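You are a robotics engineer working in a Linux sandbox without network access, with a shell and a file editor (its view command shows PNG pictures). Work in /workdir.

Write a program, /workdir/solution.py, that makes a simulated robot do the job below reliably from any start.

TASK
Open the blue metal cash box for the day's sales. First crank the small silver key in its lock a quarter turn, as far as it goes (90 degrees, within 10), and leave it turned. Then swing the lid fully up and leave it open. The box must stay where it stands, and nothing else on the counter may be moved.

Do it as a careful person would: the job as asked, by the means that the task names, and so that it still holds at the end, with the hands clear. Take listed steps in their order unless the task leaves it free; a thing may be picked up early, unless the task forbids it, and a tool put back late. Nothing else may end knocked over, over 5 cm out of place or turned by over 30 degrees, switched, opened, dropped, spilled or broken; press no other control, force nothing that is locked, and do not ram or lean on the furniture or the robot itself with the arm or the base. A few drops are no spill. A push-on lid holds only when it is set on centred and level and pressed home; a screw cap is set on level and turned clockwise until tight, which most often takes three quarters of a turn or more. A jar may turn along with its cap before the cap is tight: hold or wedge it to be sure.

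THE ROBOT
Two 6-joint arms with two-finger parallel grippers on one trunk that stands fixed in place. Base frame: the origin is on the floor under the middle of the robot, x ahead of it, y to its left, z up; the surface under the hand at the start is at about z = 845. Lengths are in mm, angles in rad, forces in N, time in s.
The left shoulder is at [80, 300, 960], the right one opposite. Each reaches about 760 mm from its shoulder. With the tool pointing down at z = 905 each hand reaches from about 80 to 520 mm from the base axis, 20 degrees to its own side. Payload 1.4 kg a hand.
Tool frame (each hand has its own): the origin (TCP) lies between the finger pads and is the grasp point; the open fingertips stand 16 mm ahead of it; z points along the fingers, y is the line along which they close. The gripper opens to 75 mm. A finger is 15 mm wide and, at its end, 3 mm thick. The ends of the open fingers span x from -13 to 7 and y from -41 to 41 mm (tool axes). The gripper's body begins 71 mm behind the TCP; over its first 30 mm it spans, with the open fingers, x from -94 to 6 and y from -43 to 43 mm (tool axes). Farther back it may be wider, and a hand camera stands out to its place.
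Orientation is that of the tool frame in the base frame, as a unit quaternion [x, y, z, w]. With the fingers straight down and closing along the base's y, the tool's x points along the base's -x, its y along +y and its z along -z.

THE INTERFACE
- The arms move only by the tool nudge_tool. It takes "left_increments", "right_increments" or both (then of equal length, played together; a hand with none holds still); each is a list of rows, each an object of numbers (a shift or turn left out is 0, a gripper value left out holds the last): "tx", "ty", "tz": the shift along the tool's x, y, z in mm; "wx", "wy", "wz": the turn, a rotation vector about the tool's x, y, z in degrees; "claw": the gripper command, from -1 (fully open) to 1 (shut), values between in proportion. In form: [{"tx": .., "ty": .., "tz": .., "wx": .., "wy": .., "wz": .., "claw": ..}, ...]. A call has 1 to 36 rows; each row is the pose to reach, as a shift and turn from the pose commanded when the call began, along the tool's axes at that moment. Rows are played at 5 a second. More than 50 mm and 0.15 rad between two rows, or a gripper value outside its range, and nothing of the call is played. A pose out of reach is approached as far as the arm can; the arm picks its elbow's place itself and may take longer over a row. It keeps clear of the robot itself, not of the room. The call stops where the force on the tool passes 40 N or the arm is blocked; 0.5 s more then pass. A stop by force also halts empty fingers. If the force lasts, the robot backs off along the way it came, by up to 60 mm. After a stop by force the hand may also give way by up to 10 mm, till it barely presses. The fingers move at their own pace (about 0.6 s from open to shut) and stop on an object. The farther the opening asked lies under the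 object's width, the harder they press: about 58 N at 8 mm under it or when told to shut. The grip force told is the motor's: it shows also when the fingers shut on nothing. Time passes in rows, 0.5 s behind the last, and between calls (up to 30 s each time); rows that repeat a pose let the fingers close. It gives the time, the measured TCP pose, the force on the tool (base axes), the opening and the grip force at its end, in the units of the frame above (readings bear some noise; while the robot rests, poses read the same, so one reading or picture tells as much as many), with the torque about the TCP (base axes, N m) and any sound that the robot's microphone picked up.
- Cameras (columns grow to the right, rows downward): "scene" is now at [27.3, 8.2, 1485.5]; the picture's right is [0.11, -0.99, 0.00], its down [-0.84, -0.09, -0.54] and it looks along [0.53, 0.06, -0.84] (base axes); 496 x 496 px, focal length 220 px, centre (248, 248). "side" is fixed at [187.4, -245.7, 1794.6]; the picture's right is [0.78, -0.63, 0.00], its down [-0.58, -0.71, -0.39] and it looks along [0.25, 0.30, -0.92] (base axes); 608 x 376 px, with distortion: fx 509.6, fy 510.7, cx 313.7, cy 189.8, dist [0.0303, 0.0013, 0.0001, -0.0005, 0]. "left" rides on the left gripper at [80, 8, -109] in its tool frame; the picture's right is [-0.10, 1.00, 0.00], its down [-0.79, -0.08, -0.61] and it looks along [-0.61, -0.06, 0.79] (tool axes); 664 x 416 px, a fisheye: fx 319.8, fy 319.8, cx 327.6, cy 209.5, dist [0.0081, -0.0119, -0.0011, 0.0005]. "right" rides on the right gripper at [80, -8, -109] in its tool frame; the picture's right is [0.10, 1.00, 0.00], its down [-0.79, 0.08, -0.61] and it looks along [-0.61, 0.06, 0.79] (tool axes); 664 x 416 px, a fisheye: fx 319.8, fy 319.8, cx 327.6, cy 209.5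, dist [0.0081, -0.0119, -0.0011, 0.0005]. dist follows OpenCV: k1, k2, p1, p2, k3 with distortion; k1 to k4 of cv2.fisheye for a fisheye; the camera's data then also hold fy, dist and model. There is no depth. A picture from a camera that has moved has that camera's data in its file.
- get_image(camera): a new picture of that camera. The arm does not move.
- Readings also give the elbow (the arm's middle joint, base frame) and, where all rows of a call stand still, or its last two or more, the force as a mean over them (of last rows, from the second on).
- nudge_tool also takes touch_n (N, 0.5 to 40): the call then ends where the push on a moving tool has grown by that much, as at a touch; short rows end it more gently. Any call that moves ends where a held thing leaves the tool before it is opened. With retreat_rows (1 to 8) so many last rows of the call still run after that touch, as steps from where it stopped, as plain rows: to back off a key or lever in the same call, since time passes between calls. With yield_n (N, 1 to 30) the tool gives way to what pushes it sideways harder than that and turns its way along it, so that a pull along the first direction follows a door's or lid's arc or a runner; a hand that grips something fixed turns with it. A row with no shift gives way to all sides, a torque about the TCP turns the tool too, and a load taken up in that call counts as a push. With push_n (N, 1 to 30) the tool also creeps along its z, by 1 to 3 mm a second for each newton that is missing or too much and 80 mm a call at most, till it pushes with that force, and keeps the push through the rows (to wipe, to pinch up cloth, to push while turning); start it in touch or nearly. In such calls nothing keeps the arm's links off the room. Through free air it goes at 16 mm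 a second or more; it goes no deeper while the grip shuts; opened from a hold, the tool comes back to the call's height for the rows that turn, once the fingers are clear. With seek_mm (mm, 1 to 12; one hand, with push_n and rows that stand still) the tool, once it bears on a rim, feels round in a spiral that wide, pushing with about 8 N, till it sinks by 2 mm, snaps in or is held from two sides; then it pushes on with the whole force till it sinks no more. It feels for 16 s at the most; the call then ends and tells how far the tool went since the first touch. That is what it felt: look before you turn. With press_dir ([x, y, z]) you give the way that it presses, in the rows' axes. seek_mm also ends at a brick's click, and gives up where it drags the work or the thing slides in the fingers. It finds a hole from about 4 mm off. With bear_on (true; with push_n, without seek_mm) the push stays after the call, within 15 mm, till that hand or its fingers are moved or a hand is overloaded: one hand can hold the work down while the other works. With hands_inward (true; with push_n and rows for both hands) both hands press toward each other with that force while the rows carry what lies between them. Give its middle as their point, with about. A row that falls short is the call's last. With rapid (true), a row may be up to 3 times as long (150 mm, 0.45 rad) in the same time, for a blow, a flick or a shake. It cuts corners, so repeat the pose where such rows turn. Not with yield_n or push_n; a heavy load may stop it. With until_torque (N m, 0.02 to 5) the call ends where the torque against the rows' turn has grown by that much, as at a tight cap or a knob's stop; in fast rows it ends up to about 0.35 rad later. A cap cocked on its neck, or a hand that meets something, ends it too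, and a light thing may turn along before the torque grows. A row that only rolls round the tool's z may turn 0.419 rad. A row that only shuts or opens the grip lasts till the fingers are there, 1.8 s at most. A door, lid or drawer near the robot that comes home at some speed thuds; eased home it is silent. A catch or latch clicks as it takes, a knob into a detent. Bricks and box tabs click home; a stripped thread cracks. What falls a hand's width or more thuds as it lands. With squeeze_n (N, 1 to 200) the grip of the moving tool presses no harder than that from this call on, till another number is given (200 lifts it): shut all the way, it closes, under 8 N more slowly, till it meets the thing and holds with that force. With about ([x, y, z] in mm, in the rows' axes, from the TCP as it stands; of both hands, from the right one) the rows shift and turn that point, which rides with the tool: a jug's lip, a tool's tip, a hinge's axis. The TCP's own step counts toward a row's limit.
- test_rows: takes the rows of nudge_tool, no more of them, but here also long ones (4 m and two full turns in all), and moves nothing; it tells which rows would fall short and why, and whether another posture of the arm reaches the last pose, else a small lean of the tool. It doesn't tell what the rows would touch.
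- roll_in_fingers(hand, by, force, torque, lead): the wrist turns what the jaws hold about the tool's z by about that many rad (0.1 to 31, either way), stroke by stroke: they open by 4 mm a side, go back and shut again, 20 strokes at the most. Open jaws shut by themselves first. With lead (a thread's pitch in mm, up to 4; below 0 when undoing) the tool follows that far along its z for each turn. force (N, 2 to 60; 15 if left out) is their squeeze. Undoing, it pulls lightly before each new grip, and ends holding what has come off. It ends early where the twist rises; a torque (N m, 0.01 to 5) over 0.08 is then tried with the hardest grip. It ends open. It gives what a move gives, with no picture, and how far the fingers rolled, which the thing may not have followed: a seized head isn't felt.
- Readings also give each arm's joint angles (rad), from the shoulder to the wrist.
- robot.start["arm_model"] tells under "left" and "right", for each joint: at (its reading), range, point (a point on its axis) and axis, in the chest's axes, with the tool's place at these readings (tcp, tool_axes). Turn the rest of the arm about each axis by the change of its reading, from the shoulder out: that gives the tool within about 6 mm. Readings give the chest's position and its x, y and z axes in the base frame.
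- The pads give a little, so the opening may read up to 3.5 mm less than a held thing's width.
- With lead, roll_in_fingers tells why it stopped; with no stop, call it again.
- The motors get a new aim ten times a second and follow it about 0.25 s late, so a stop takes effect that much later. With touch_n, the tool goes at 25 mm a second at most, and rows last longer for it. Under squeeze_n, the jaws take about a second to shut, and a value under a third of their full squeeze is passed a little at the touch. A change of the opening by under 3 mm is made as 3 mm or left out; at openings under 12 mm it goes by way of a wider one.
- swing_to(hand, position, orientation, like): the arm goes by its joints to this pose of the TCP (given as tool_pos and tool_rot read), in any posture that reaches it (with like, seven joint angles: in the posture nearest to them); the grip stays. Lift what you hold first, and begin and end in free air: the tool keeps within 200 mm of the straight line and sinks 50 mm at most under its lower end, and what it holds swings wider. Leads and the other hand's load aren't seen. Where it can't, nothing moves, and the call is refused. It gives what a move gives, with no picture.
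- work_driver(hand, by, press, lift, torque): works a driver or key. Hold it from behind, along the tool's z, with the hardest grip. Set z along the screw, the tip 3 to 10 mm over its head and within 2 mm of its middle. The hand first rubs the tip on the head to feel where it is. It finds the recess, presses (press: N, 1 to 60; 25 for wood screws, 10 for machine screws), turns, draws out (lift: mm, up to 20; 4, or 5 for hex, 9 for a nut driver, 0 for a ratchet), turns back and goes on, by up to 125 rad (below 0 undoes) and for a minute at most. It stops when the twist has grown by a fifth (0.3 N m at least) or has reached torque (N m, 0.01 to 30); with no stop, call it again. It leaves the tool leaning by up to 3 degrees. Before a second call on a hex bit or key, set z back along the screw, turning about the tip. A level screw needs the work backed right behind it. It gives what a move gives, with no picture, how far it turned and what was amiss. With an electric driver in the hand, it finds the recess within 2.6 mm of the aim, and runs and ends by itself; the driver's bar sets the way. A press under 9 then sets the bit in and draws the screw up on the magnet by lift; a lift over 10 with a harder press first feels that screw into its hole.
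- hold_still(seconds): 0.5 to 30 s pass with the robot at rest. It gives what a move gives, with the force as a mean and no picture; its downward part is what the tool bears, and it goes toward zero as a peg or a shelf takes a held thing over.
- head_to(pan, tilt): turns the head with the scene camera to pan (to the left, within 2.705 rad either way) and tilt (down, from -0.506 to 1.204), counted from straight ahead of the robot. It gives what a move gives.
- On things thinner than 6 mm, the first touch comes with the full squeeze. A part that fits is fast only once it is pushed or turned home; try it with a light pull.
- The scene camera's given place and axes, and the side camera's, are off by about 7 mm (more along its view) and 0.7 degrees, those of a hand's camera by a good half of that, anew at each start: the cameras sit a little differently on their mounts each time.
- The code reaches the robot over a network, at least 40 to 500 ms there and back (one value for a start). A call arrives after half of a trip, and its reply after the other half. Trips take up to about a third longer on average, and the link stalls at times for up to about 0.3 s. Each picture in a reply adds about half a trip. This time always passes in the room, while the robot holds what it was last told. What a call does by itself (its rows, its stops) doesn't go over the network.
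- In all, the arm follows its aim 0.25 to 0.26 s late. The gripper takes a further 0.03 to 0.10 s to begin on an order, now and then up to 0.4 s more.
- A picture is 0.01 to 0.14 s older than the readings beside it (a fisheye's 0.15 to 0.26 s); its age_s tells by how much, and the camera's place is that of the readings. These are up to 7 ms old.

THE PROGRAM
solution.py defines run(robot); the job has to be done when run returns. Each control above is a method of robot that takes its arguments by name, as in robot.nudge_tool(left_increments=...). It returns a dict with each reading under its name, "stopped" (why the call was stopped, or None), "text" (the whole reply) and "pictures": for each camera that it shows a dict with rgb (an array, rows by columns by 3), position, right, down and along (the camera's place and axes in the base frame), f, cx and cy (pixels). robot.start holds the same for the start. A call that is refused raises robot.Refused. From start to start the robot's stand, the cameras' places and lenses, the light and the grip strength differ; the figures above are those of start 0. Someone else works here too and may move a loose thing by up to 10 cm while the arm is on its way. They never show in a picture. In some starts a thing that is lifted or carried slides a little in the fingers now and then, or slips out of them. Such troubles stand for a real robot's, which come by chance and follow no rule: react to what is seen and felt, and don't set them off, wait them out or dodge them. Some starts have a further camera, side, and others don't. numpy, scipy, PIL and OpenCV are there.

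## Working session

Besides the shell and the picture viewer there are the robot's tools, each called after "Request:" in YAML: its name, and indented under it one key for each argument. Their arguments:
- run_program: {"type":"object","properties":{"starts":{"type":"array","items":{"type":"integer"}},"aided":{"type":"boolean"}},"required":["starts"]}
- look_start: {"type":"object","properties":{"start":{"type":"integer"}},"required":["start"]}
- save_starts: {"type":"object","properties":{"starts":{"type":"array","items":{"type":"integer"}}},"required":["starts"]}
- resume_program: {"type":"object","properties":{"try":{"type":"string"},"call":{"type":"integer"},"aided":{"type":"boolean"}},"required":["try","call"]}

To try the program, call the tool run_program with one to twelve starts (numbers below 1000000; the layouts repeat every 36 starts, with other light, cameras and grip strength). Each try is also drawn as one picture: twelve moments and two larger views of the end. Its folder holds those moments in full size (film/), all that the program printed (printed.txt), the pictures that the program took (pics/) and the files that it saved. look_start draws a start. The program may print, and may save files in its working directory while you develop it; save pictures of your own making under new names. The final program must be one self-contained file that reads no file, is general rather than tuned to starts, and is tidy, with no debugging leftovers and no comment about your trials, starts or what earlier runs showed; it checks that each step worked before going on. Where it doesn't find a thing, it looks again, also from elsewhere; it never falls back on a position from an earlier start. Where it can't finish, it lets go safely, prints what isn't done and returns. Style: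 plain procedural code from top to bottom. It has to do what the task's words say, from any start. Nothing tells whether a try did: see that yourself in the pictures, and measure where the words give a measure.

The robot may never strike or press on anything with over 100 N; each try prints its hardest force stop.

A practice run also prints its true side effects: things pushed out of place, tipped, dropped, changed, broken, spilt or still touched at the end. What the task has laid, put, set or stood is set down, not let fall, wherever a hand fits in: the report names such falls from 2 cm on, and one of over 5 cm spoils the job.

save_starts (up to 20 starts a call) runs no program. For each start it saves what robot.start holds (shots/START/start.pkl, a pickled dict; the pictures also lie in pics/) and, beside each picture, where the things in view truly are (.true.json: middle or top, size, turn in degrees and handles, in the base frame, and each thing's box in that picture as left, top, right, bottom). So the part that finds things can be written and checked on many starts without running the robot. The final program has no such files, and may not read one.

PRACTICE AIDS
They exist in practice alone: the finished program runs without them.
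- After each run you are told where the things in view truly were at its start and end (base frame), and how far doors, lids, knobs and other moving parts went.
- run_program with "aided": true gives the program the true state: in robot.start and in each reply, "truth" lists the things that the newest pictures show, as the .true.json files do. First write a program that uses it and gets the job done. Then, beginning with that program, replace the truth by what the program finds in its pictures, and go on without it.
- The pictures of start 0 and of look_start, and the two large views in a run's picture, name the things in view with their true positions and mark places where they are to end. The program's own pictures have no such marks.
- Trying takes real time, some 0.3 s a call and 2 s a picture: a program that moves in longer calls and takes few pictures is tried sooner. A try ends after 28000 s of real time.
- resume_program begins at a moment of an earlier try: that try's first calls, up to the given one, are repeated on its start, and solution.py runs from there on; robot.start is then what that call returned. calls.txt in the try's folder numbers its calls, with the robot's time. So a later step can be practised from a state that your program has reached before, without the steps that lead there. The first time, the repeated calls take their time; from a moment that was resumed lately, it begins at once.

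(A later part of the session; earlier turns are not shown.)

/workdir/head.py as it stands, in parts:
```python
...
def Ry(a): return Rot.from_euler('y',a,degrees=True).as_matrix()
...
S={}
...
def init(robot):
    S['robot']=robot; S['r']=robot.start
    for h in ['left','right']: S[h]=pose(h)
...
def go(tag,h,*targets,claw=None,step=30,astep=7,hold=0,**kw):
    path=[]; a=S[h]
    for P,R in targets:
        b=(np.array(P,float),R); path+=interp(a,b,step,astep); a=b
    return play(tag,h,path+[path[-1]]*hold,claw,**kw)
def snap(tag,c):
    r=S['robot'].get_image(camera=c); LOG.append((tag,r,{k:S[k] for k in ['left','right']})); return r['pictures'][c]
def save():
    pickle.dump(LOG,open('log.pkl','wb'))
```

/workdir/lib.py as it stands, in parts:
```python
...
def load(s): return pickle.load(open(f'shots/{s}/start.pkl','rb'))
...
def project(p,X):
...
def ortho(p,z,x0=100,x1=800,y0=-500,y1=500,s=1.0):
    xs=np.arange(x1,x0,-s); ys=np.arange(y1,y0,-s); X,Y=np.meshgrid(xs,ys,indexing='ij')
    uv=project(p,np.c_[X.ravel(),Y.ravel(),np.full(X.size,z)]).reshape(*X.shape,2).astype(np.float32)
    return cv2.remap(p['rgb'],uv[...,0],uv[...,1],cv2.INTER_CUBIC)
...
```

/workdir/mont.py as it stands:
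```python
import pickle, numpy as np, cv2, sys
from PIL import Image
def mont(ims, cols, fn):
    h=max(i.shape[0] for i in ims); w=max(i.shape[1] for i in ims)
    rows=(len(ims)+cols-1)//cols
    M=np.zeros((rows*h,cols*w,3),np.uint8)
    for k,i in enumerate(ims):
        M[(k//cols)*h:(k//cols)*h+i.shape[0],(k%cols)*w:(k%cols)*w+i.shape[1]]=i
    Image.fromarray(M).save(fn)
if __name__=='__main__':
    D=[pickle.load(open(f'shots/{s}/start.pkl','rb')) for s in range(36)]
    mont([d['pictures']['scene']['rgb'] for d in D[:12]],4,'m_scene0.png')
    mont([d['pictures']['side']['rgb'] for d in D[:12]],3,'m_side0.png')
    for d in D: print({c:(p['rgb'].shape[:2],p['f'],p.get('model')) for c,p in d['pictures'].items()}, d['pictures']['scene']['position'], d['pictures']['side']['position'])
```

View /workdir/z.png

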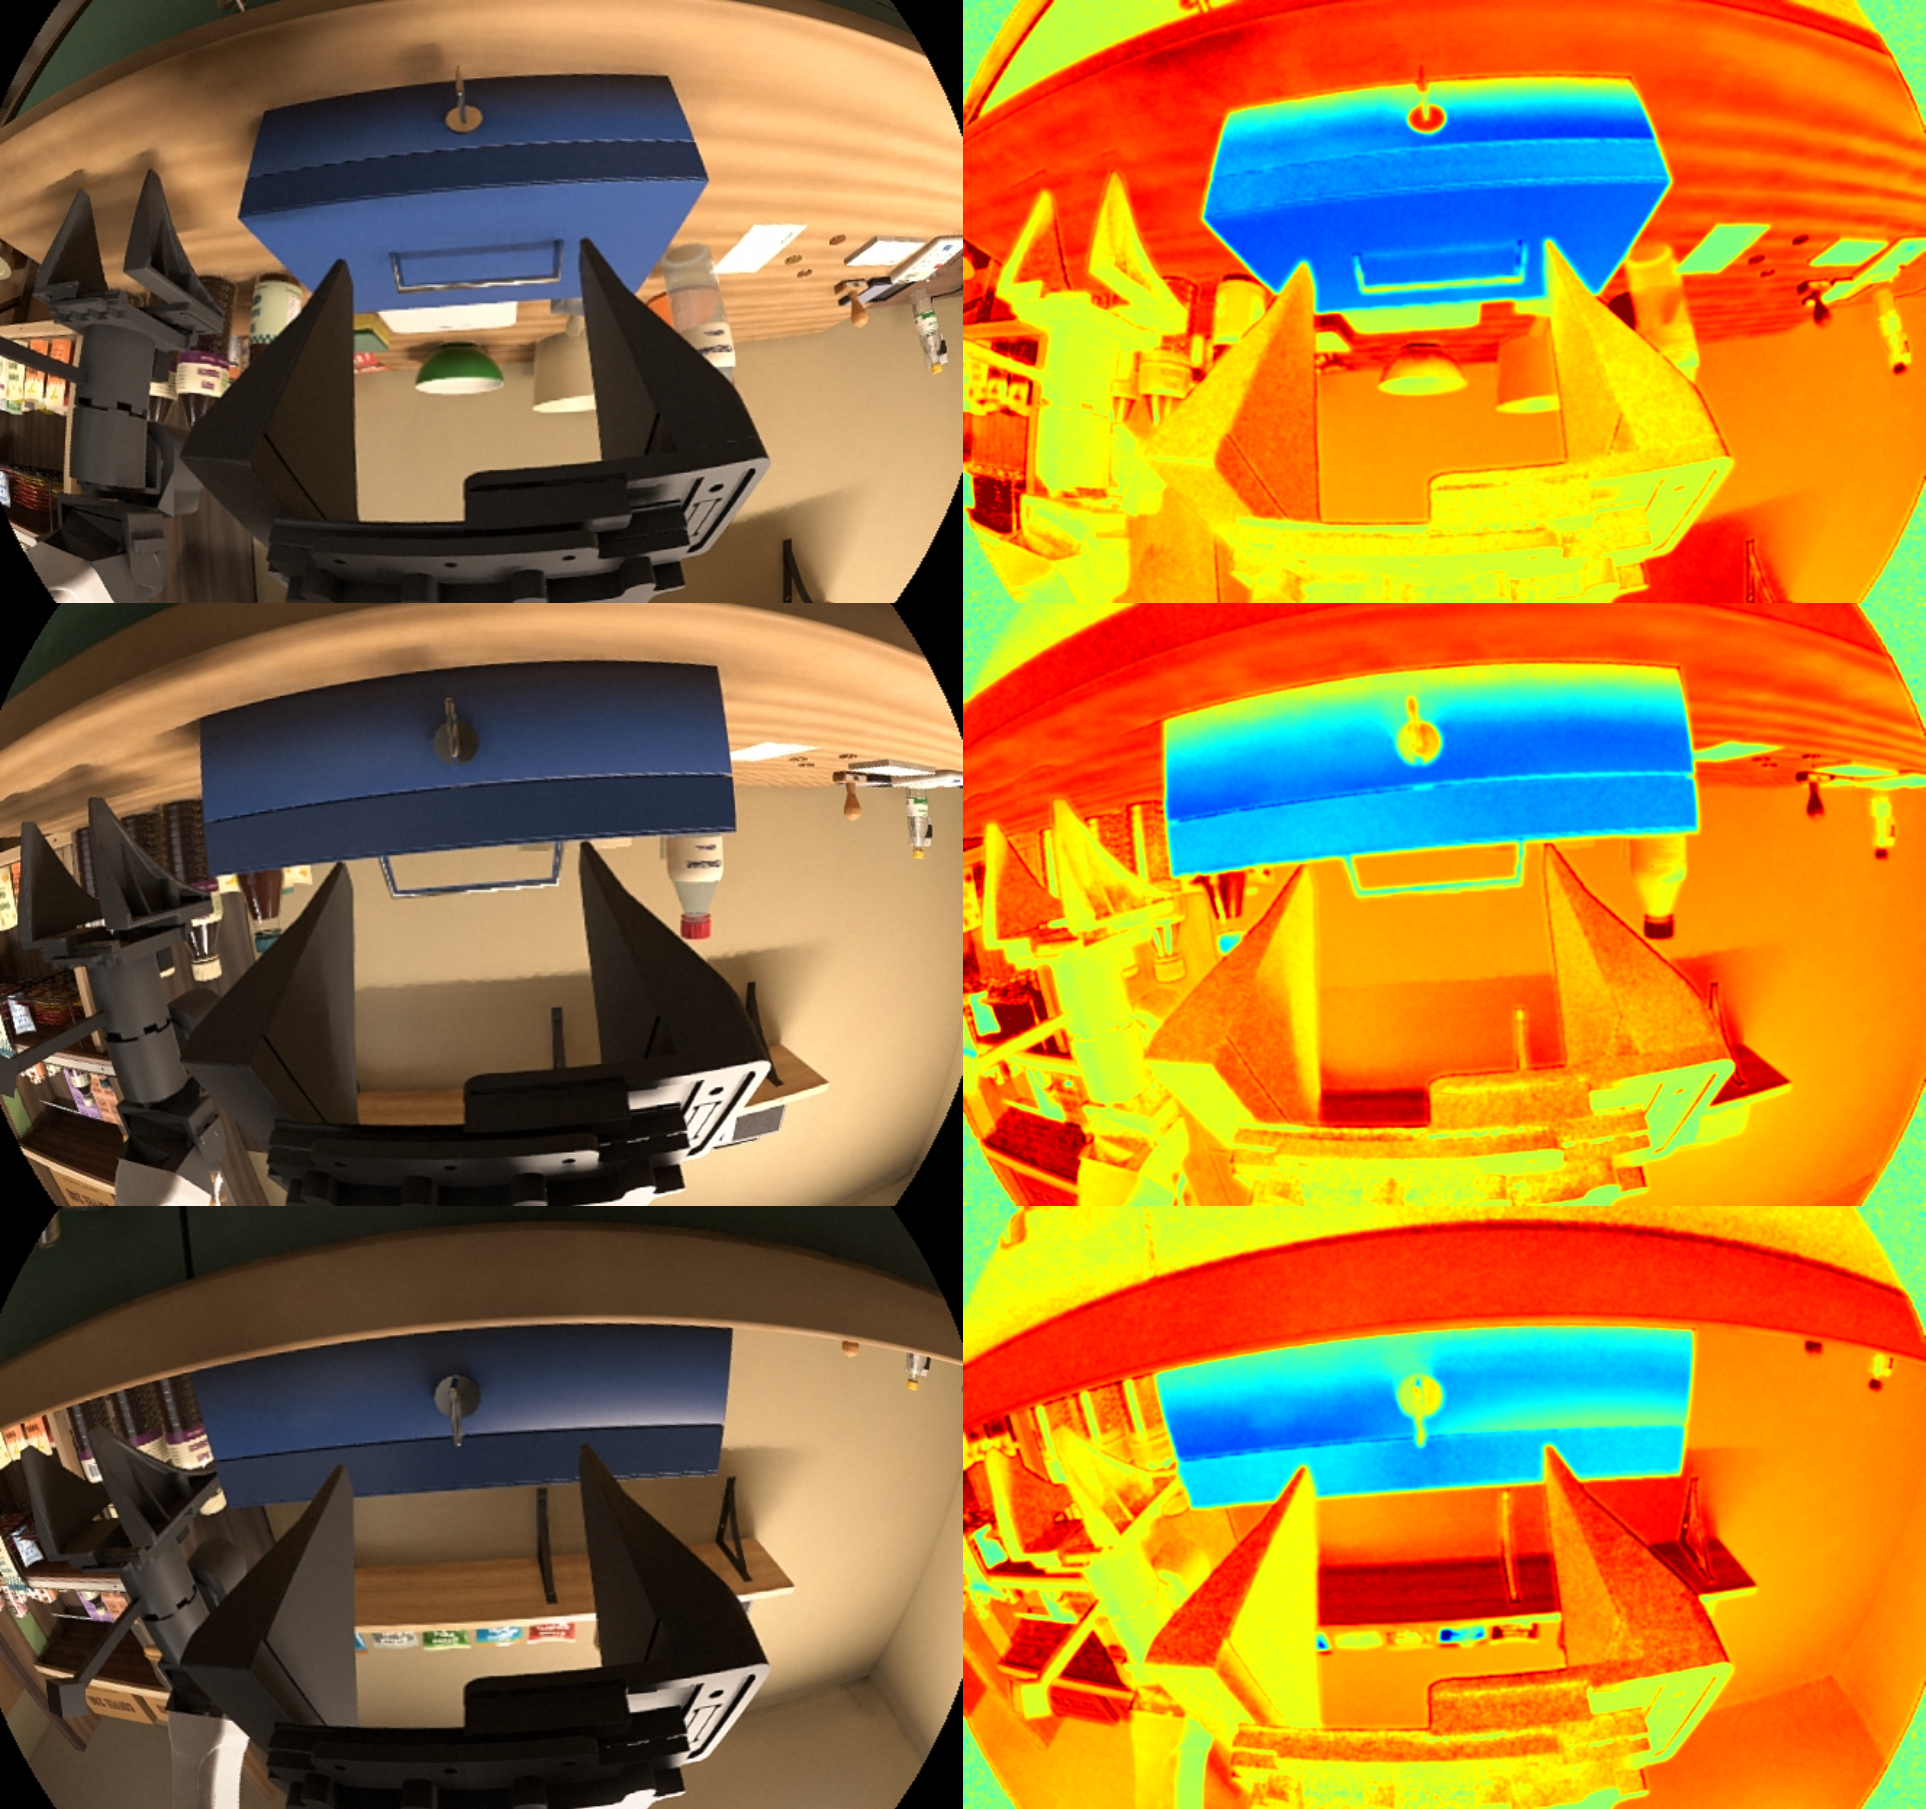

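```bash
cd /workdir; cat > t.py <<'E'
from lib import *
np.set_printoptions(precision=2,suppress=True,linewidth=160)
L=pickle.load(open('runs/003_start0/log.pkl','rb'))
rs=[r for tag,r,c in L if 'left' in r.get('pictures',{})]
ps=[r['pictures']['left'] for r in rs]
obs=[{'bl':(266,111),'br':(668,76),'sl':(246,181),'sr':(696,141),'tl':(239,217),'tr':(709,180),'lock':(464,118),'hl0':(393,255),'hl':(399,288),'hr0':(560,242),'hr':(557,278),'kb':(458,65),'kt':(460,95)},
 {'bl':(200,715),'br':(717,666),'sl':(203,822),'sr':(732,773),'tl':(209,877),'tr':(736,831),'lock':(456,742),'hl':(394,895),'hr':(557,883),'kb':(449,698),'kt':(454,755)},
 {'sl':(214,1457),'sr':(724,1425),'tl':(229,1508),'tr':(719,1473),'lock':(457,1396),'kb':(454,1389),'kt':(458,1446)}]
for o,dy in zip(obs,[0,603,1206]):
    for k in o: o[k]=((o[k][0]+.5)/1.45-.5,(o[k][1]-dy+.5)/1.45-.5)
def model(d):
    hs,ht,kz,hy,hz,hx,kx,kh=d
    return {'bl':(-80,-125,0),'br':(-80,125,0),'sl':(-80,-125,hs),'sr':(-80,125,hs),'tl':(-80,-125,ht),'tr':(-80,125,ht),'lock':(-81,0,kz),'hl0':(hx,-hy,ht),'hr0':(hx,hy,ht),'hl':(hx,-hy,hz),'hr':(hx,hy,hz),'kb':(kx,0,kz-kh),'kt':(kx,0,kz+kh)}
def res(x):
    m=model(x[:8]); out=[]
    for i,o in enumerate(obs):
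        w=x[8+6*i:14+6*i]; tcp=np.array(rs[i]['left_tool_pos'])
        X=np.array([m[k] for k in o])+[468,-50,845]
        X=Rot.from_rotvec(np.radians(w[:3])).apply(X-tcp)+tcp+w[3:]
        out.append((project(ps[i],X)-np.array(list(o.values()))).ravel())
    return np.concatenate(out)
s=least_squares(res,np.r_[53,72,35,50,94,0,-110,10,np.zeros(18)])
print(s.x[:8]); print(s.x[8:].reshape(-1,6)); print(s.fun)
E
python3 t.py
```

```text
Traceback (most recent call last):
  File "/workdir/t.py", line 22, in <module>
    s=least_squares(res,np.r_[53,72,35,50,94,0,-110,10,np.zeros(18)])
  File "/workdir/t.py", line 17, in res
    w=x[8+6*i:14+6*i]; tcp=np.array(rs[i]['left_tool_pos'])
                                    ~~~~~^^^^^^^^^^^^^^^^^
KeyError: 'left_tool_pos'
```

```bash
cd /workdir; python3 -c "
import pickle
L=pickle.load(open('runs/003_start0/log.pkl','rb'))
for t,r,c in L[1:3]: print(t,list(r), r['text'][:300] if 'pictures' in r and r['pictures'] else '')
"
sed -i "s/^rs=.*/rs=[dict(L[max(j for j in range(i+1) if 'left_tool_pos' in L[j][1])][1],pictures=r['pictures']) for i,(tag,r,c) in enumerate(L) if 'left' in r.get('pictures',{})]/" t.py; python3 t.py
```

```text
view ['stopped', 'text', 'clock', 'left_tool_pos', 'left_tool_rot', 'left_ft_force', 'left_mean force', 'left_wrist_torque', 'left_opening', 'left_grasp_force', 'left_joint angles', 'left_elbow', 'right_tool_pos', 'right_tool_rot', 'right_ft_force', 'right_mean force', 'right_wrist_torque', 'right_opening', 'right_grasp_force', 'right_joint angles', 'right_elbow', "left joints allow a turn about the tool's z of", 'chest position', 'chest axes', 'head pan, tilt', 'truth', 'pictures'] 
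view ['stopped', 'text', 'taken', 'truth', 'pictures'] taken
[  53.62   80.37   35.18   47.26  103.85  -20.01 -110.89   10.95]
[[-0.35  1.24 -0.79 -0.55 -2.39 -1.54]
 [ 0.13  1.37 -1.18  2.44 -4.18 -3.34]
 [ 0.66  2.89 -1.    3.79 -7.55 -2.83]]
[-0.54 -0.02  0.13 -0.36  0.43 -2.12 -0.43 -0.28 -1.16  0.48  0.59 -0.01  0.11  1.9   3.7  -0.84 -1.01  0.97 -3.33  0.04  2.04 -0.14  0.03  0.59 -0.59 -0.35
 -0.    0.72 -0.48 -0.53  0.5  -0.1  -0.08  0.85  0.1  -0.19  0.13  0.42  0.5   0.29 -2.1   0.23  1.4  -1.07  0.03 -0.53 -0.05 -0.01 -0.15  1.9   0.79 -0.53
  0.   -1.29 -1.2   0.97  0.98 -0.63 -0.71 -0.08  0.25 -0.2 ]
```

```bash
cd /workdir; cat > t2.py <<'E'
from lib import *
np.set_printoptions(precision=2,suppress=True,linewidth=160)
# dimensions from the silhouettes in the fixed cameras of all starts
from scipy.ndimage import map_coordinates
def truth(s):
    for c in ['scene','side']:
        for t in json.load(open(f'shots/{s}/pics/000_{c}.true.json'))['things']:
            if t['name']=='cash box': return np.array(t['centre'][:2]+[845.])
A=[]
for s in range(36):
    d=load(s); c0=truth(s)
    for c in ['scene','side']:
        p=d['pictures'][c]
        th={t['name']:t for t in json.load(open(f'shots/{s}/pics/000_{c}.true.json'))['things']}
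        if 'cash box key' in th and 'box' in th['cash box key'] and s<3: print(th['cash box key'])
ims=[]
for s in [2,5,15,16,25,34]:
    d=load(s); c0=truth(s); p=d['pictures']['side']
    im=ortho(p,925,c0[0]-150,c0[0]+120,c0[1]-150,c0[1]+150,0.5).copy()
    for x in [-80,0,80]: cv2.line(im,(0,int(2*(120-x))),(30,int(2*(120-x))),(0,255,0))
    for y in [-125,-50,50,125]: cv2.line(im,(int(2*(150-y)),0),(int(2*(150-y)),30),(0,255,0))
    ims.append(im); print(p['position']-c0)
mont(ims,3,'z.png')
E
python3 t2.py
```

```text
{'name': 'cash box key', 'centre': [381.0, -50.0, 885.0], 'moves': 'turns', 'axis': [1.0, 0.0, 0.0], 'pivot': [390.0, -50.0, 880.0], 'now': -0.0, 'shut_open': [0.0, 90.0], 'box': [319, 250, 333, 262]}
{'name': 'cash box key', 'centre': [431.0, 0.0, 885.0], 'moves': 'turns', 'axis': [1.0, 0.0, 0.0], 'pivot': [440.0, 0.0, 880.0], 'now': -0.0, 'shut_open': [0.0, 90.0], 'box': [307, 217, 315, 232]}
[-253.9   80.8  988.5]
[-216.7   17.   997. ]
[-194.9  -24.6  996.7]
[-153.    50.  1003.2]
[-316.4  -19.5  976.9]
[-197.   -45.3  996.8]
```

View /workdir/z.png

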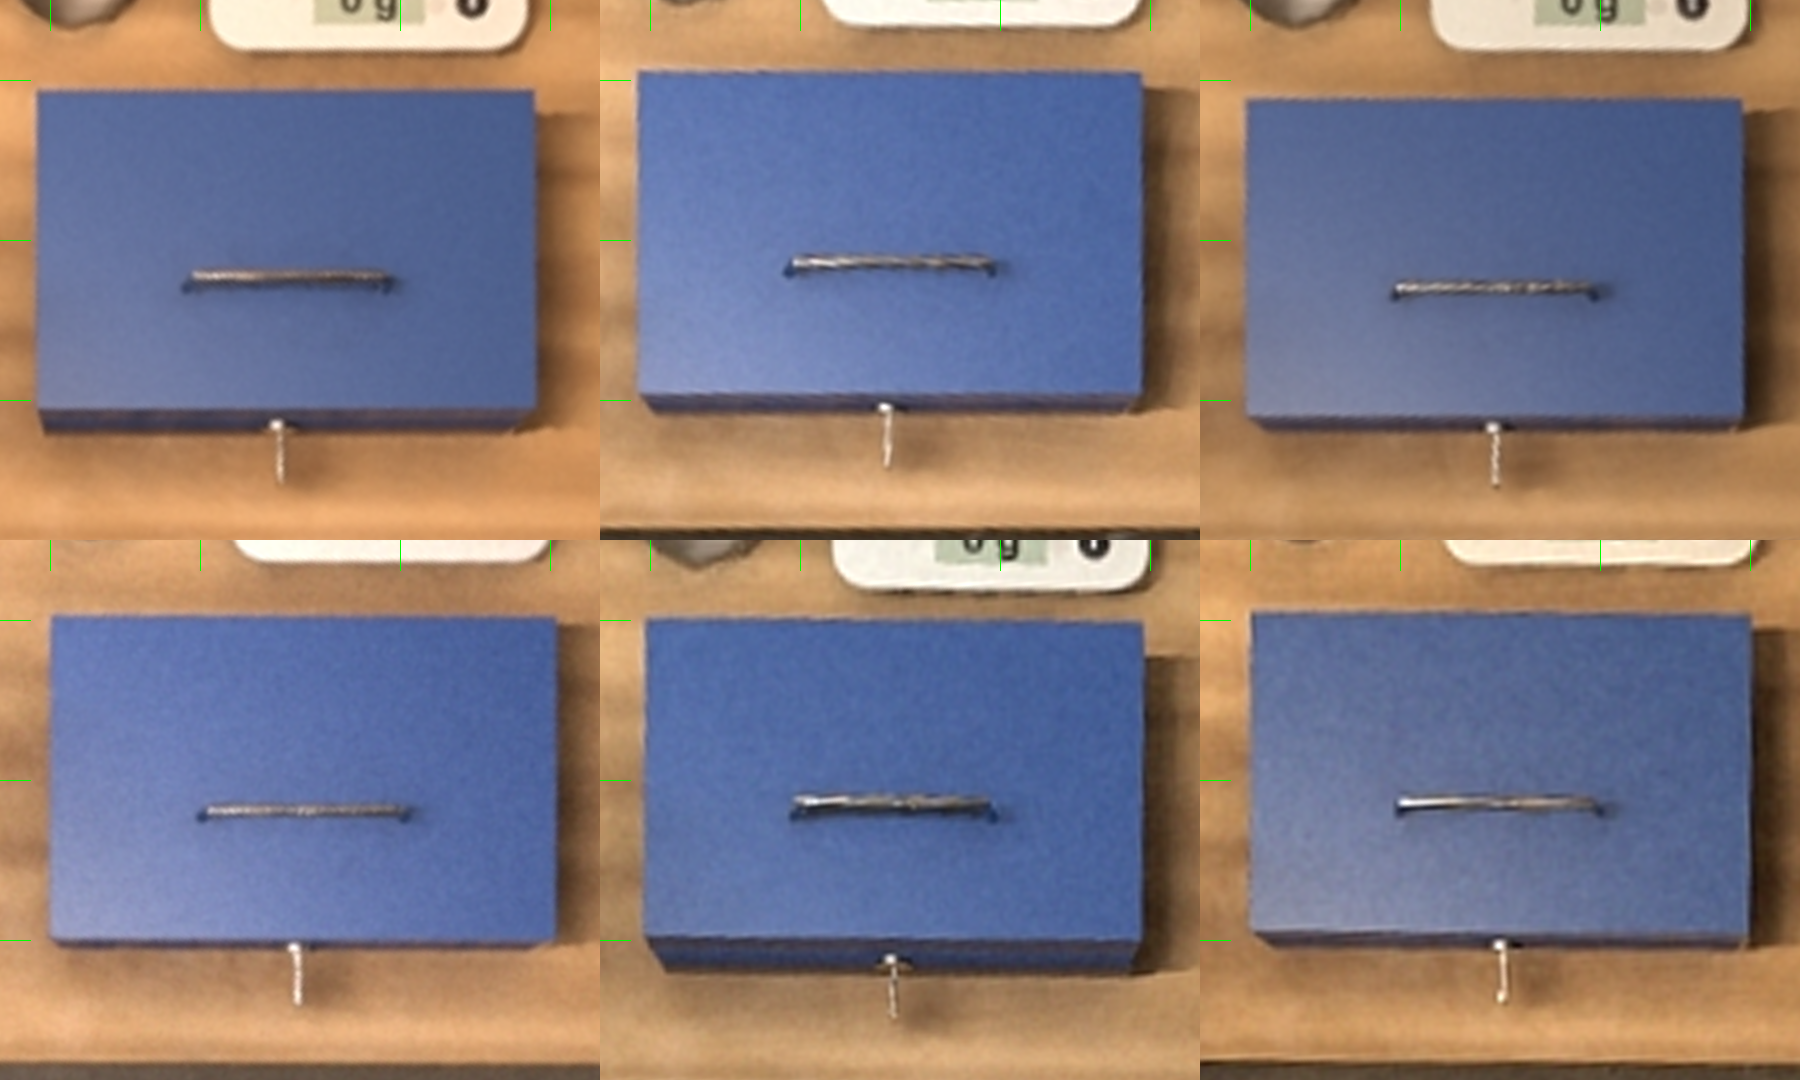

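```bash
cd /workdir; cat > vis.py <<'E'
import cv2
import numpy as np
from scipy.ndimage import map_coordinates
from scipy.optimize import least_squares
from scipy.spatial.transform import Rotation

COUNTER_Z = 845.0
# The box's frame: origin under its middle, x away from the lock, y to the left, z up (mm).
HALF_DEPTH, HALF_WIDTH, SEAM_Z, TOP_Z = 80.0, 125.0, 53.5, 80.0
LOCK, LOCK_RADIUS = np.array([-81.0, 0.0, 35.0]), 7.5
HINGE = np.array([83.0, 0.0, 53.0])
BAR = np.array([-20.0, 0.0, 104.0])


def frame(pos=(0, 0, 0), turn=(0, 0, 0)):
    """A pose as a 4 x 4 matrix, from a position and a rotation vector in degrees."""
    pose = np.eye(4)
    pose[:3, :3] = Rotation.from_rotvec(turn, degrees=True).as_matrix()
    pose[:3, 3] = pos
    return pose


def about(point, turn):
    return frame(point, turn) @ frame(-np.asarray(point, float))


def turn_of(pose):
    return Rotation.from_matrix(pose[:3, :3]).as_rotvec(degrees=True)


def place(pose, points):
    return np.asarray(points, float) @ pose[:3, :3].T + pose[:3, 3]


def camera_pose(pic):
    pose = frame(pic["position"])
    pose[:3, :3] = Rotation.from_matrix(np.array([pic["right"], pic["down"], pic["along"]]).T).as_matrix()
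    return pose


def pixels(pic, points):
    """Where points, given in the camera's axes, lie in the picture."""
    x, y, z = np.atleast_2d(points).T
    r = np.maximum(np.hypot(x, y), 1e-9)
    if pic.get("model") == "fisheye":
        a, k = np.arctan2(r, z), pic["dist"]
        scale = a * (1 + k[0] * a**2 + k[1] * a**4 + k[2] * a**6 + k[3] * a**8) / r
    else:
        scale = 1 / np.maximum(z, 1.0)
    return np.c_[pic["cx"] + pic["f"] * x * scale, pic["cy"] + pic.get("fy", pic["f"]) * y * scale]


def blueness(pic):
    rgb = cv2.GaussianBlur(pic["rgb"].astype(np.float32), (0, 0), 0.7) + 6
    return np.log(rgb[..., 2] / rgb[..., 0])


def sample(image, uv):
    return map_coordinates(image, [uv[..., 1], uv[..., 0]], order=1, mode="nearest")


def outline(low, high, eye, spacing=6.0):
    """Points on a block's outline as seen from eye, with each one's edge direction and outward direction."""
    bounds, found = np.array([low, high], float), []
    for along in range(3):
        a, b = (along + 1) % 3, (along + 2) % 3
        for i in (0, 1):
            for j in (0, 1):
                if ((eye[a] - bounds[i, a]) * (i - 0.5) > 0) == ((eye[b] - bounds[j, b]) * (j - 0.5) > 0):
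                    continue
                for s in np.arange(low[along] + spacing / 2, high[along], spacing):
                    row = np.zeros((3, 3))
                    row[0, [along, a, b]] = s, bounds[i, a], bounds[j, b]
                    row[1, along] = 1
                    row[2, [a, b]] = i - 0.5, j - 0.5
                    found.append(row)
    return np.array(found)


def lock_rim():
    """The lock's rim in the same form; the blue lies outside it, and the key hides its top and bottom."""
    angles = np.radians(np.r_[-50:51:10, 130:231:10])
    out = np.c_[0 * angles, np.cos(angles), np.sin(angles)]
    return np.stack([LOCK + LOCK_RADIUS * out, np.cross([1, 0, 0], out), -out], axis=1)


def edge_normals(pic, view, edges):
    uv = pixels(pic, place(view, edges[:, 0]))
    tangent = pixels(pic, place(view, edges[:, 0] + edges[:, 1])) - uv
    normal = tangent[:, ::-1] * [1, -1] / np.linalg.norm(tangent, axis=1, keepdims=True)
    outward = pixels(pic, place(view, edges[:, 0] + edges[:, 2])) - uv
    return uv, normal * np.sign((normal * outward).sum(1, keepdims=True))


def find_edges(pic, blue, hidden, uv, normal, reach):
    """Looks along each normal for the step from blue to not blue; gives its place and whether it counts."""
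    steps = np.arange(-reach - 3, reach + 3.1, 0.5)
    line = uv[:, None] + steps[None, :, None] * normal[:, None]
    level = sample(blue, line)
    drop = np.minimum(level[:, :-12] - level[:, 12:], level[:, 2:-10] - level[:, 10:-2])
    drop[sample(hidden, line[:, 6:-6]) > 0] = 0
    best = np.argmax(drop * (1 - 0.3 * (steps[6:-6] / reach) ** 2), axis=1)
    rows = np.arange(len(uv))
    near = line[rows, best + 6][:, None] + np.arange(-3, 3.1, 0.25)[None, :, None] * normal[:, None]
    colour = np.stack([sample(pic["rgb"][..., c].astype(np.float32), near) for c in range(3)], axis=-1)
    slope = np.linalg.norm(colour[:, 4:] - colour[:, :-4], axis=-1) ** 4 + 1e-9
    spot = (near[:, 2:-2] * slope[..., None]).sum(1) / slope.sum(1)[:, None]
    return spot, (drop[rows, best] > 0.25) & (sample(hidden, uv) == 0)
E
cat > t.py <<'E'
from lib import load, mont, pickle
from vis import *
np.set_printoptions(precision=2,suppress=True,linewidth=160)
L=pickle.load(open('runs/003_start0/log.pkl','rb'))
rs=[dict(L[max(j for j in range(i+1) if 'left_tool_pos' in L[j][1])][1],pictures=r['pictures']) for i,(tag,r,c) in enumerate(L) if 'left' in r.get('pictures',{})]
def tool(r,h): 
    T=frame(r[h+'_tool_pos']); T[:3,:3]=Rotation.from_quat(r[h+'_tool_rot']).as_matrix(); return T
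for r in rs:
    M=np.linalg.inv(tool(r,'left'))@camera_pose(r['pictures']['left']); print(M[:3,3],turn_of(M))
ims=[]
for s in range(24):
    d=load(s)
    for h in ['left','right']:
        p=d['pictures'][h]; M=np.linalg.inv(camera_pose(p))@tool(d,h)
        if s<3: print(np.linalg.inv(M)[:3,3],turn_of(np.linalg.inv(M)),d[h+'_opening'])
        for sg in [-1,1]:
            uv=pixels(p,place(M,[[0,sg*38.5,16]]))[0]; u,v=uv.round().astype(int)
            im=cv2.resize(p['rgb'][v-25:v+25,u-25:u+25],None,fx=3,fy=3,interpolation=cv2.INTER_CUBIC); cv2.circle(im,(76,76),2,(0,255,0),-1)
            ims.append(im)
mont(ims,12,'z.png')
E
python3 t.py
```

```text
[  79.73    8.08 -109.15] [-28.57 -31.29  91.79]
[  79.76    7.81 -109.18] [-28.55 -31.27  91.81]
[  80.11    8.04 -109.18] [-28.55 -31.33  91.74]
[  80.3     8.   -108.97] [-28.54 -31.38  91.74]
[  80.06    7.87 -109.23] [-28.52 -31.24  91.83]
[  80.25    8.09 -108.79] [-28.53 -31.26  91.76]
[  79.65    8.01 -109.27] [-28.46 -31.36  91.77] 75.0
[  79.5    -7.56 -110.16] [-30.66 -27.72  81.06] 75.0
[  79.71    7.57 -109.13] [-28.44 -31.35  91.73] 75.0
[  79.5    -8.48 -110.44] [-30.58 -27.59  81.09] 75.0
[  80.06    7.97 -108.96] [-28.54 -31.53  91.58] 75.0
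[  79.25   -8.48 -110.04] [-30.71 -27.72  81.  ] 75.0
```

View /workdir/z.png

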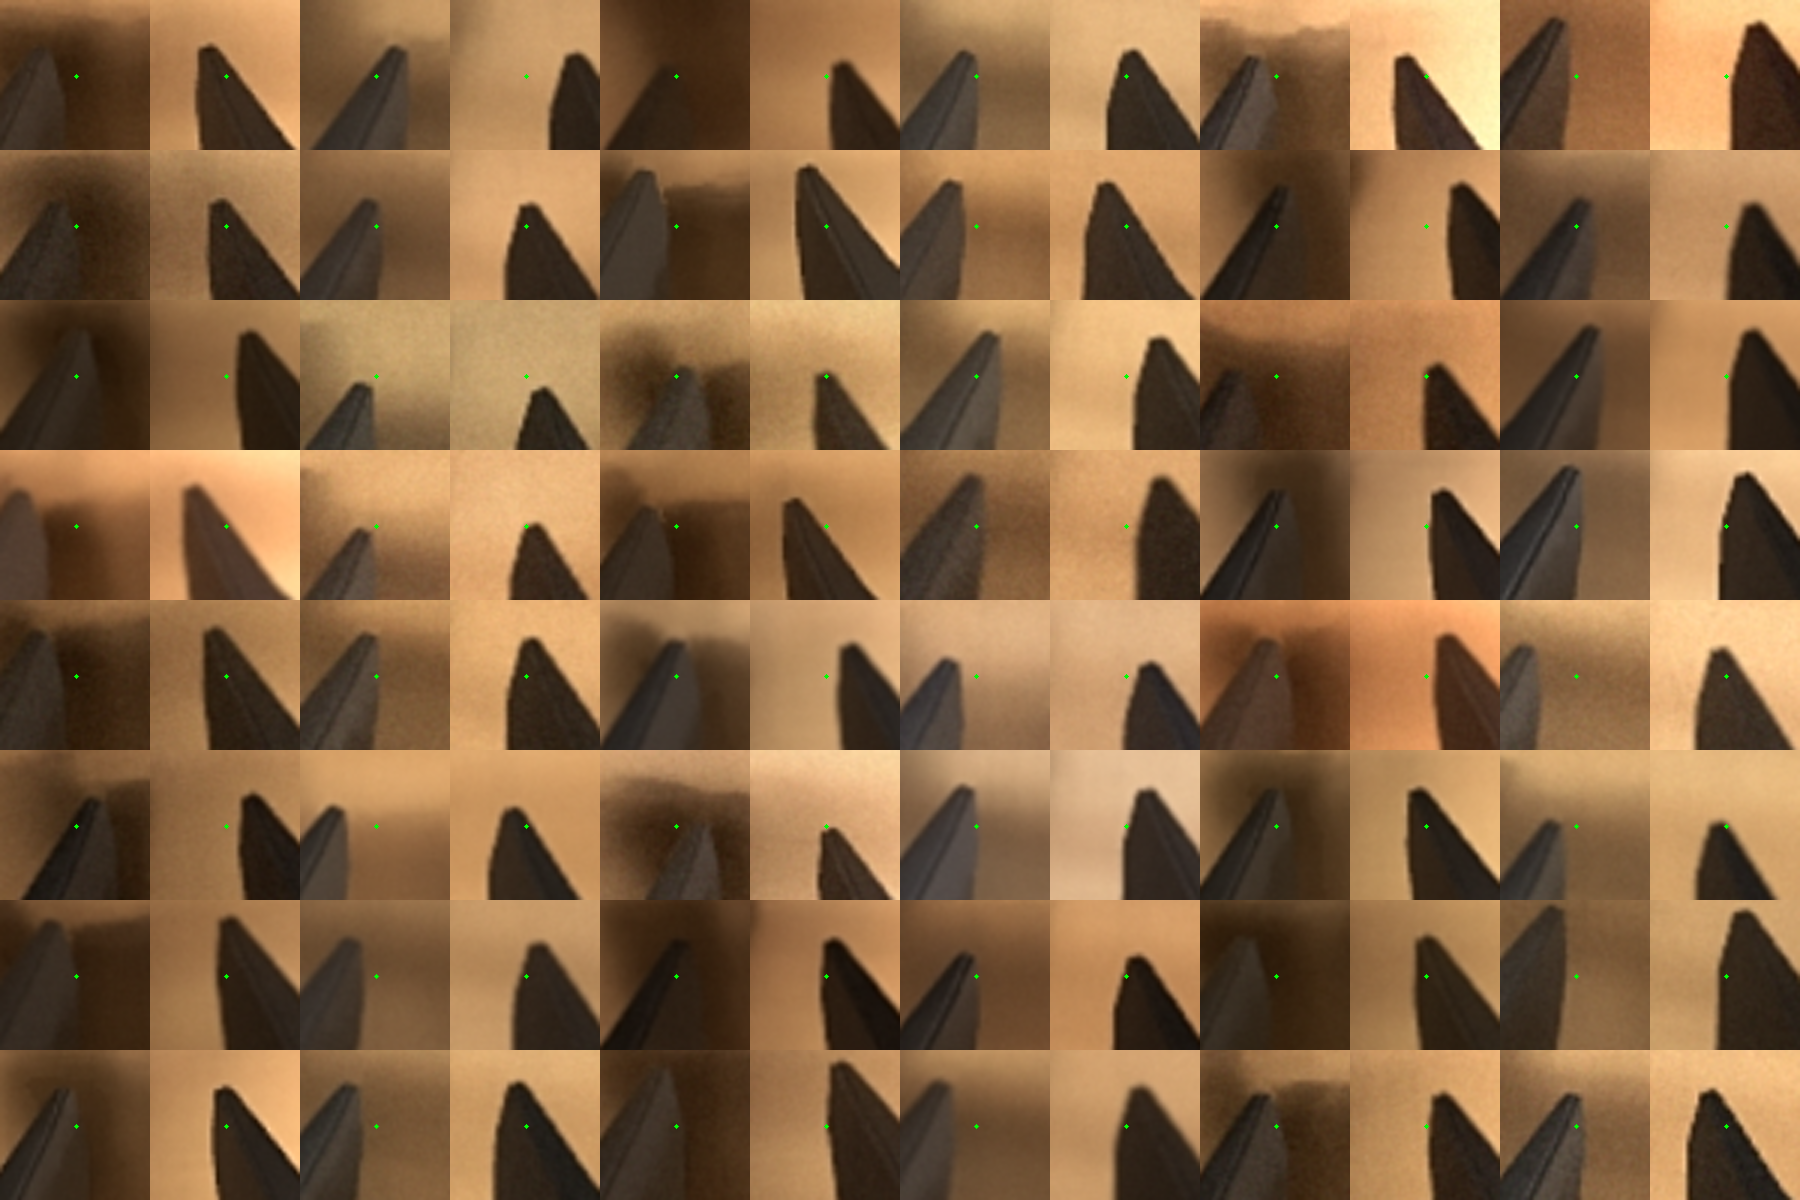

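```bash
cd /workdir; cat > body.py <<'E'
def run(robot):
    init(robot)
    th={t['name']:t for t in robot.start['truth']['things']} if isinstance(robot.start['truth'],dict) else {t['name']:t for t in robot.start['truth']}
    c=np.array(th['cash box']['centre'][:2]+[845.])
    for h in ['right','left']:
        P,R=S[h]
        go('up',h,(P+[-10,0,110],Ry(-15)@R),hold=1)
        snap('up75',h)
        go('c',h,S[h],claw=0.0,hold=2); snap('up37',h)
        go('c',h,S[h],claw=0.6,hold=2); snap('up15',h)
        go('c',h,S[h],claw=-1,hold=2)
    h='left'
    go('view',h,(c+[-138,150,155],Ry(150)),(c+[-138,0,135],Ry(140)),hold=1)
    snap('view',h); snap('view','scene')
    go('view2',h,(c+[-138,0,80],Ry(115)),hold=1)
    snap('view2',h); snap('view2','scene')
    go('pre',h,(c+[-135,0,38],Ry(98)),hold=1)
    snap('pre',h)
    go('c',h,S[h],claw=0.4,hold=2); snap('pre22',h)
    save()
E
cat head.py body.py > solution.py
```

```text
(no output)
```

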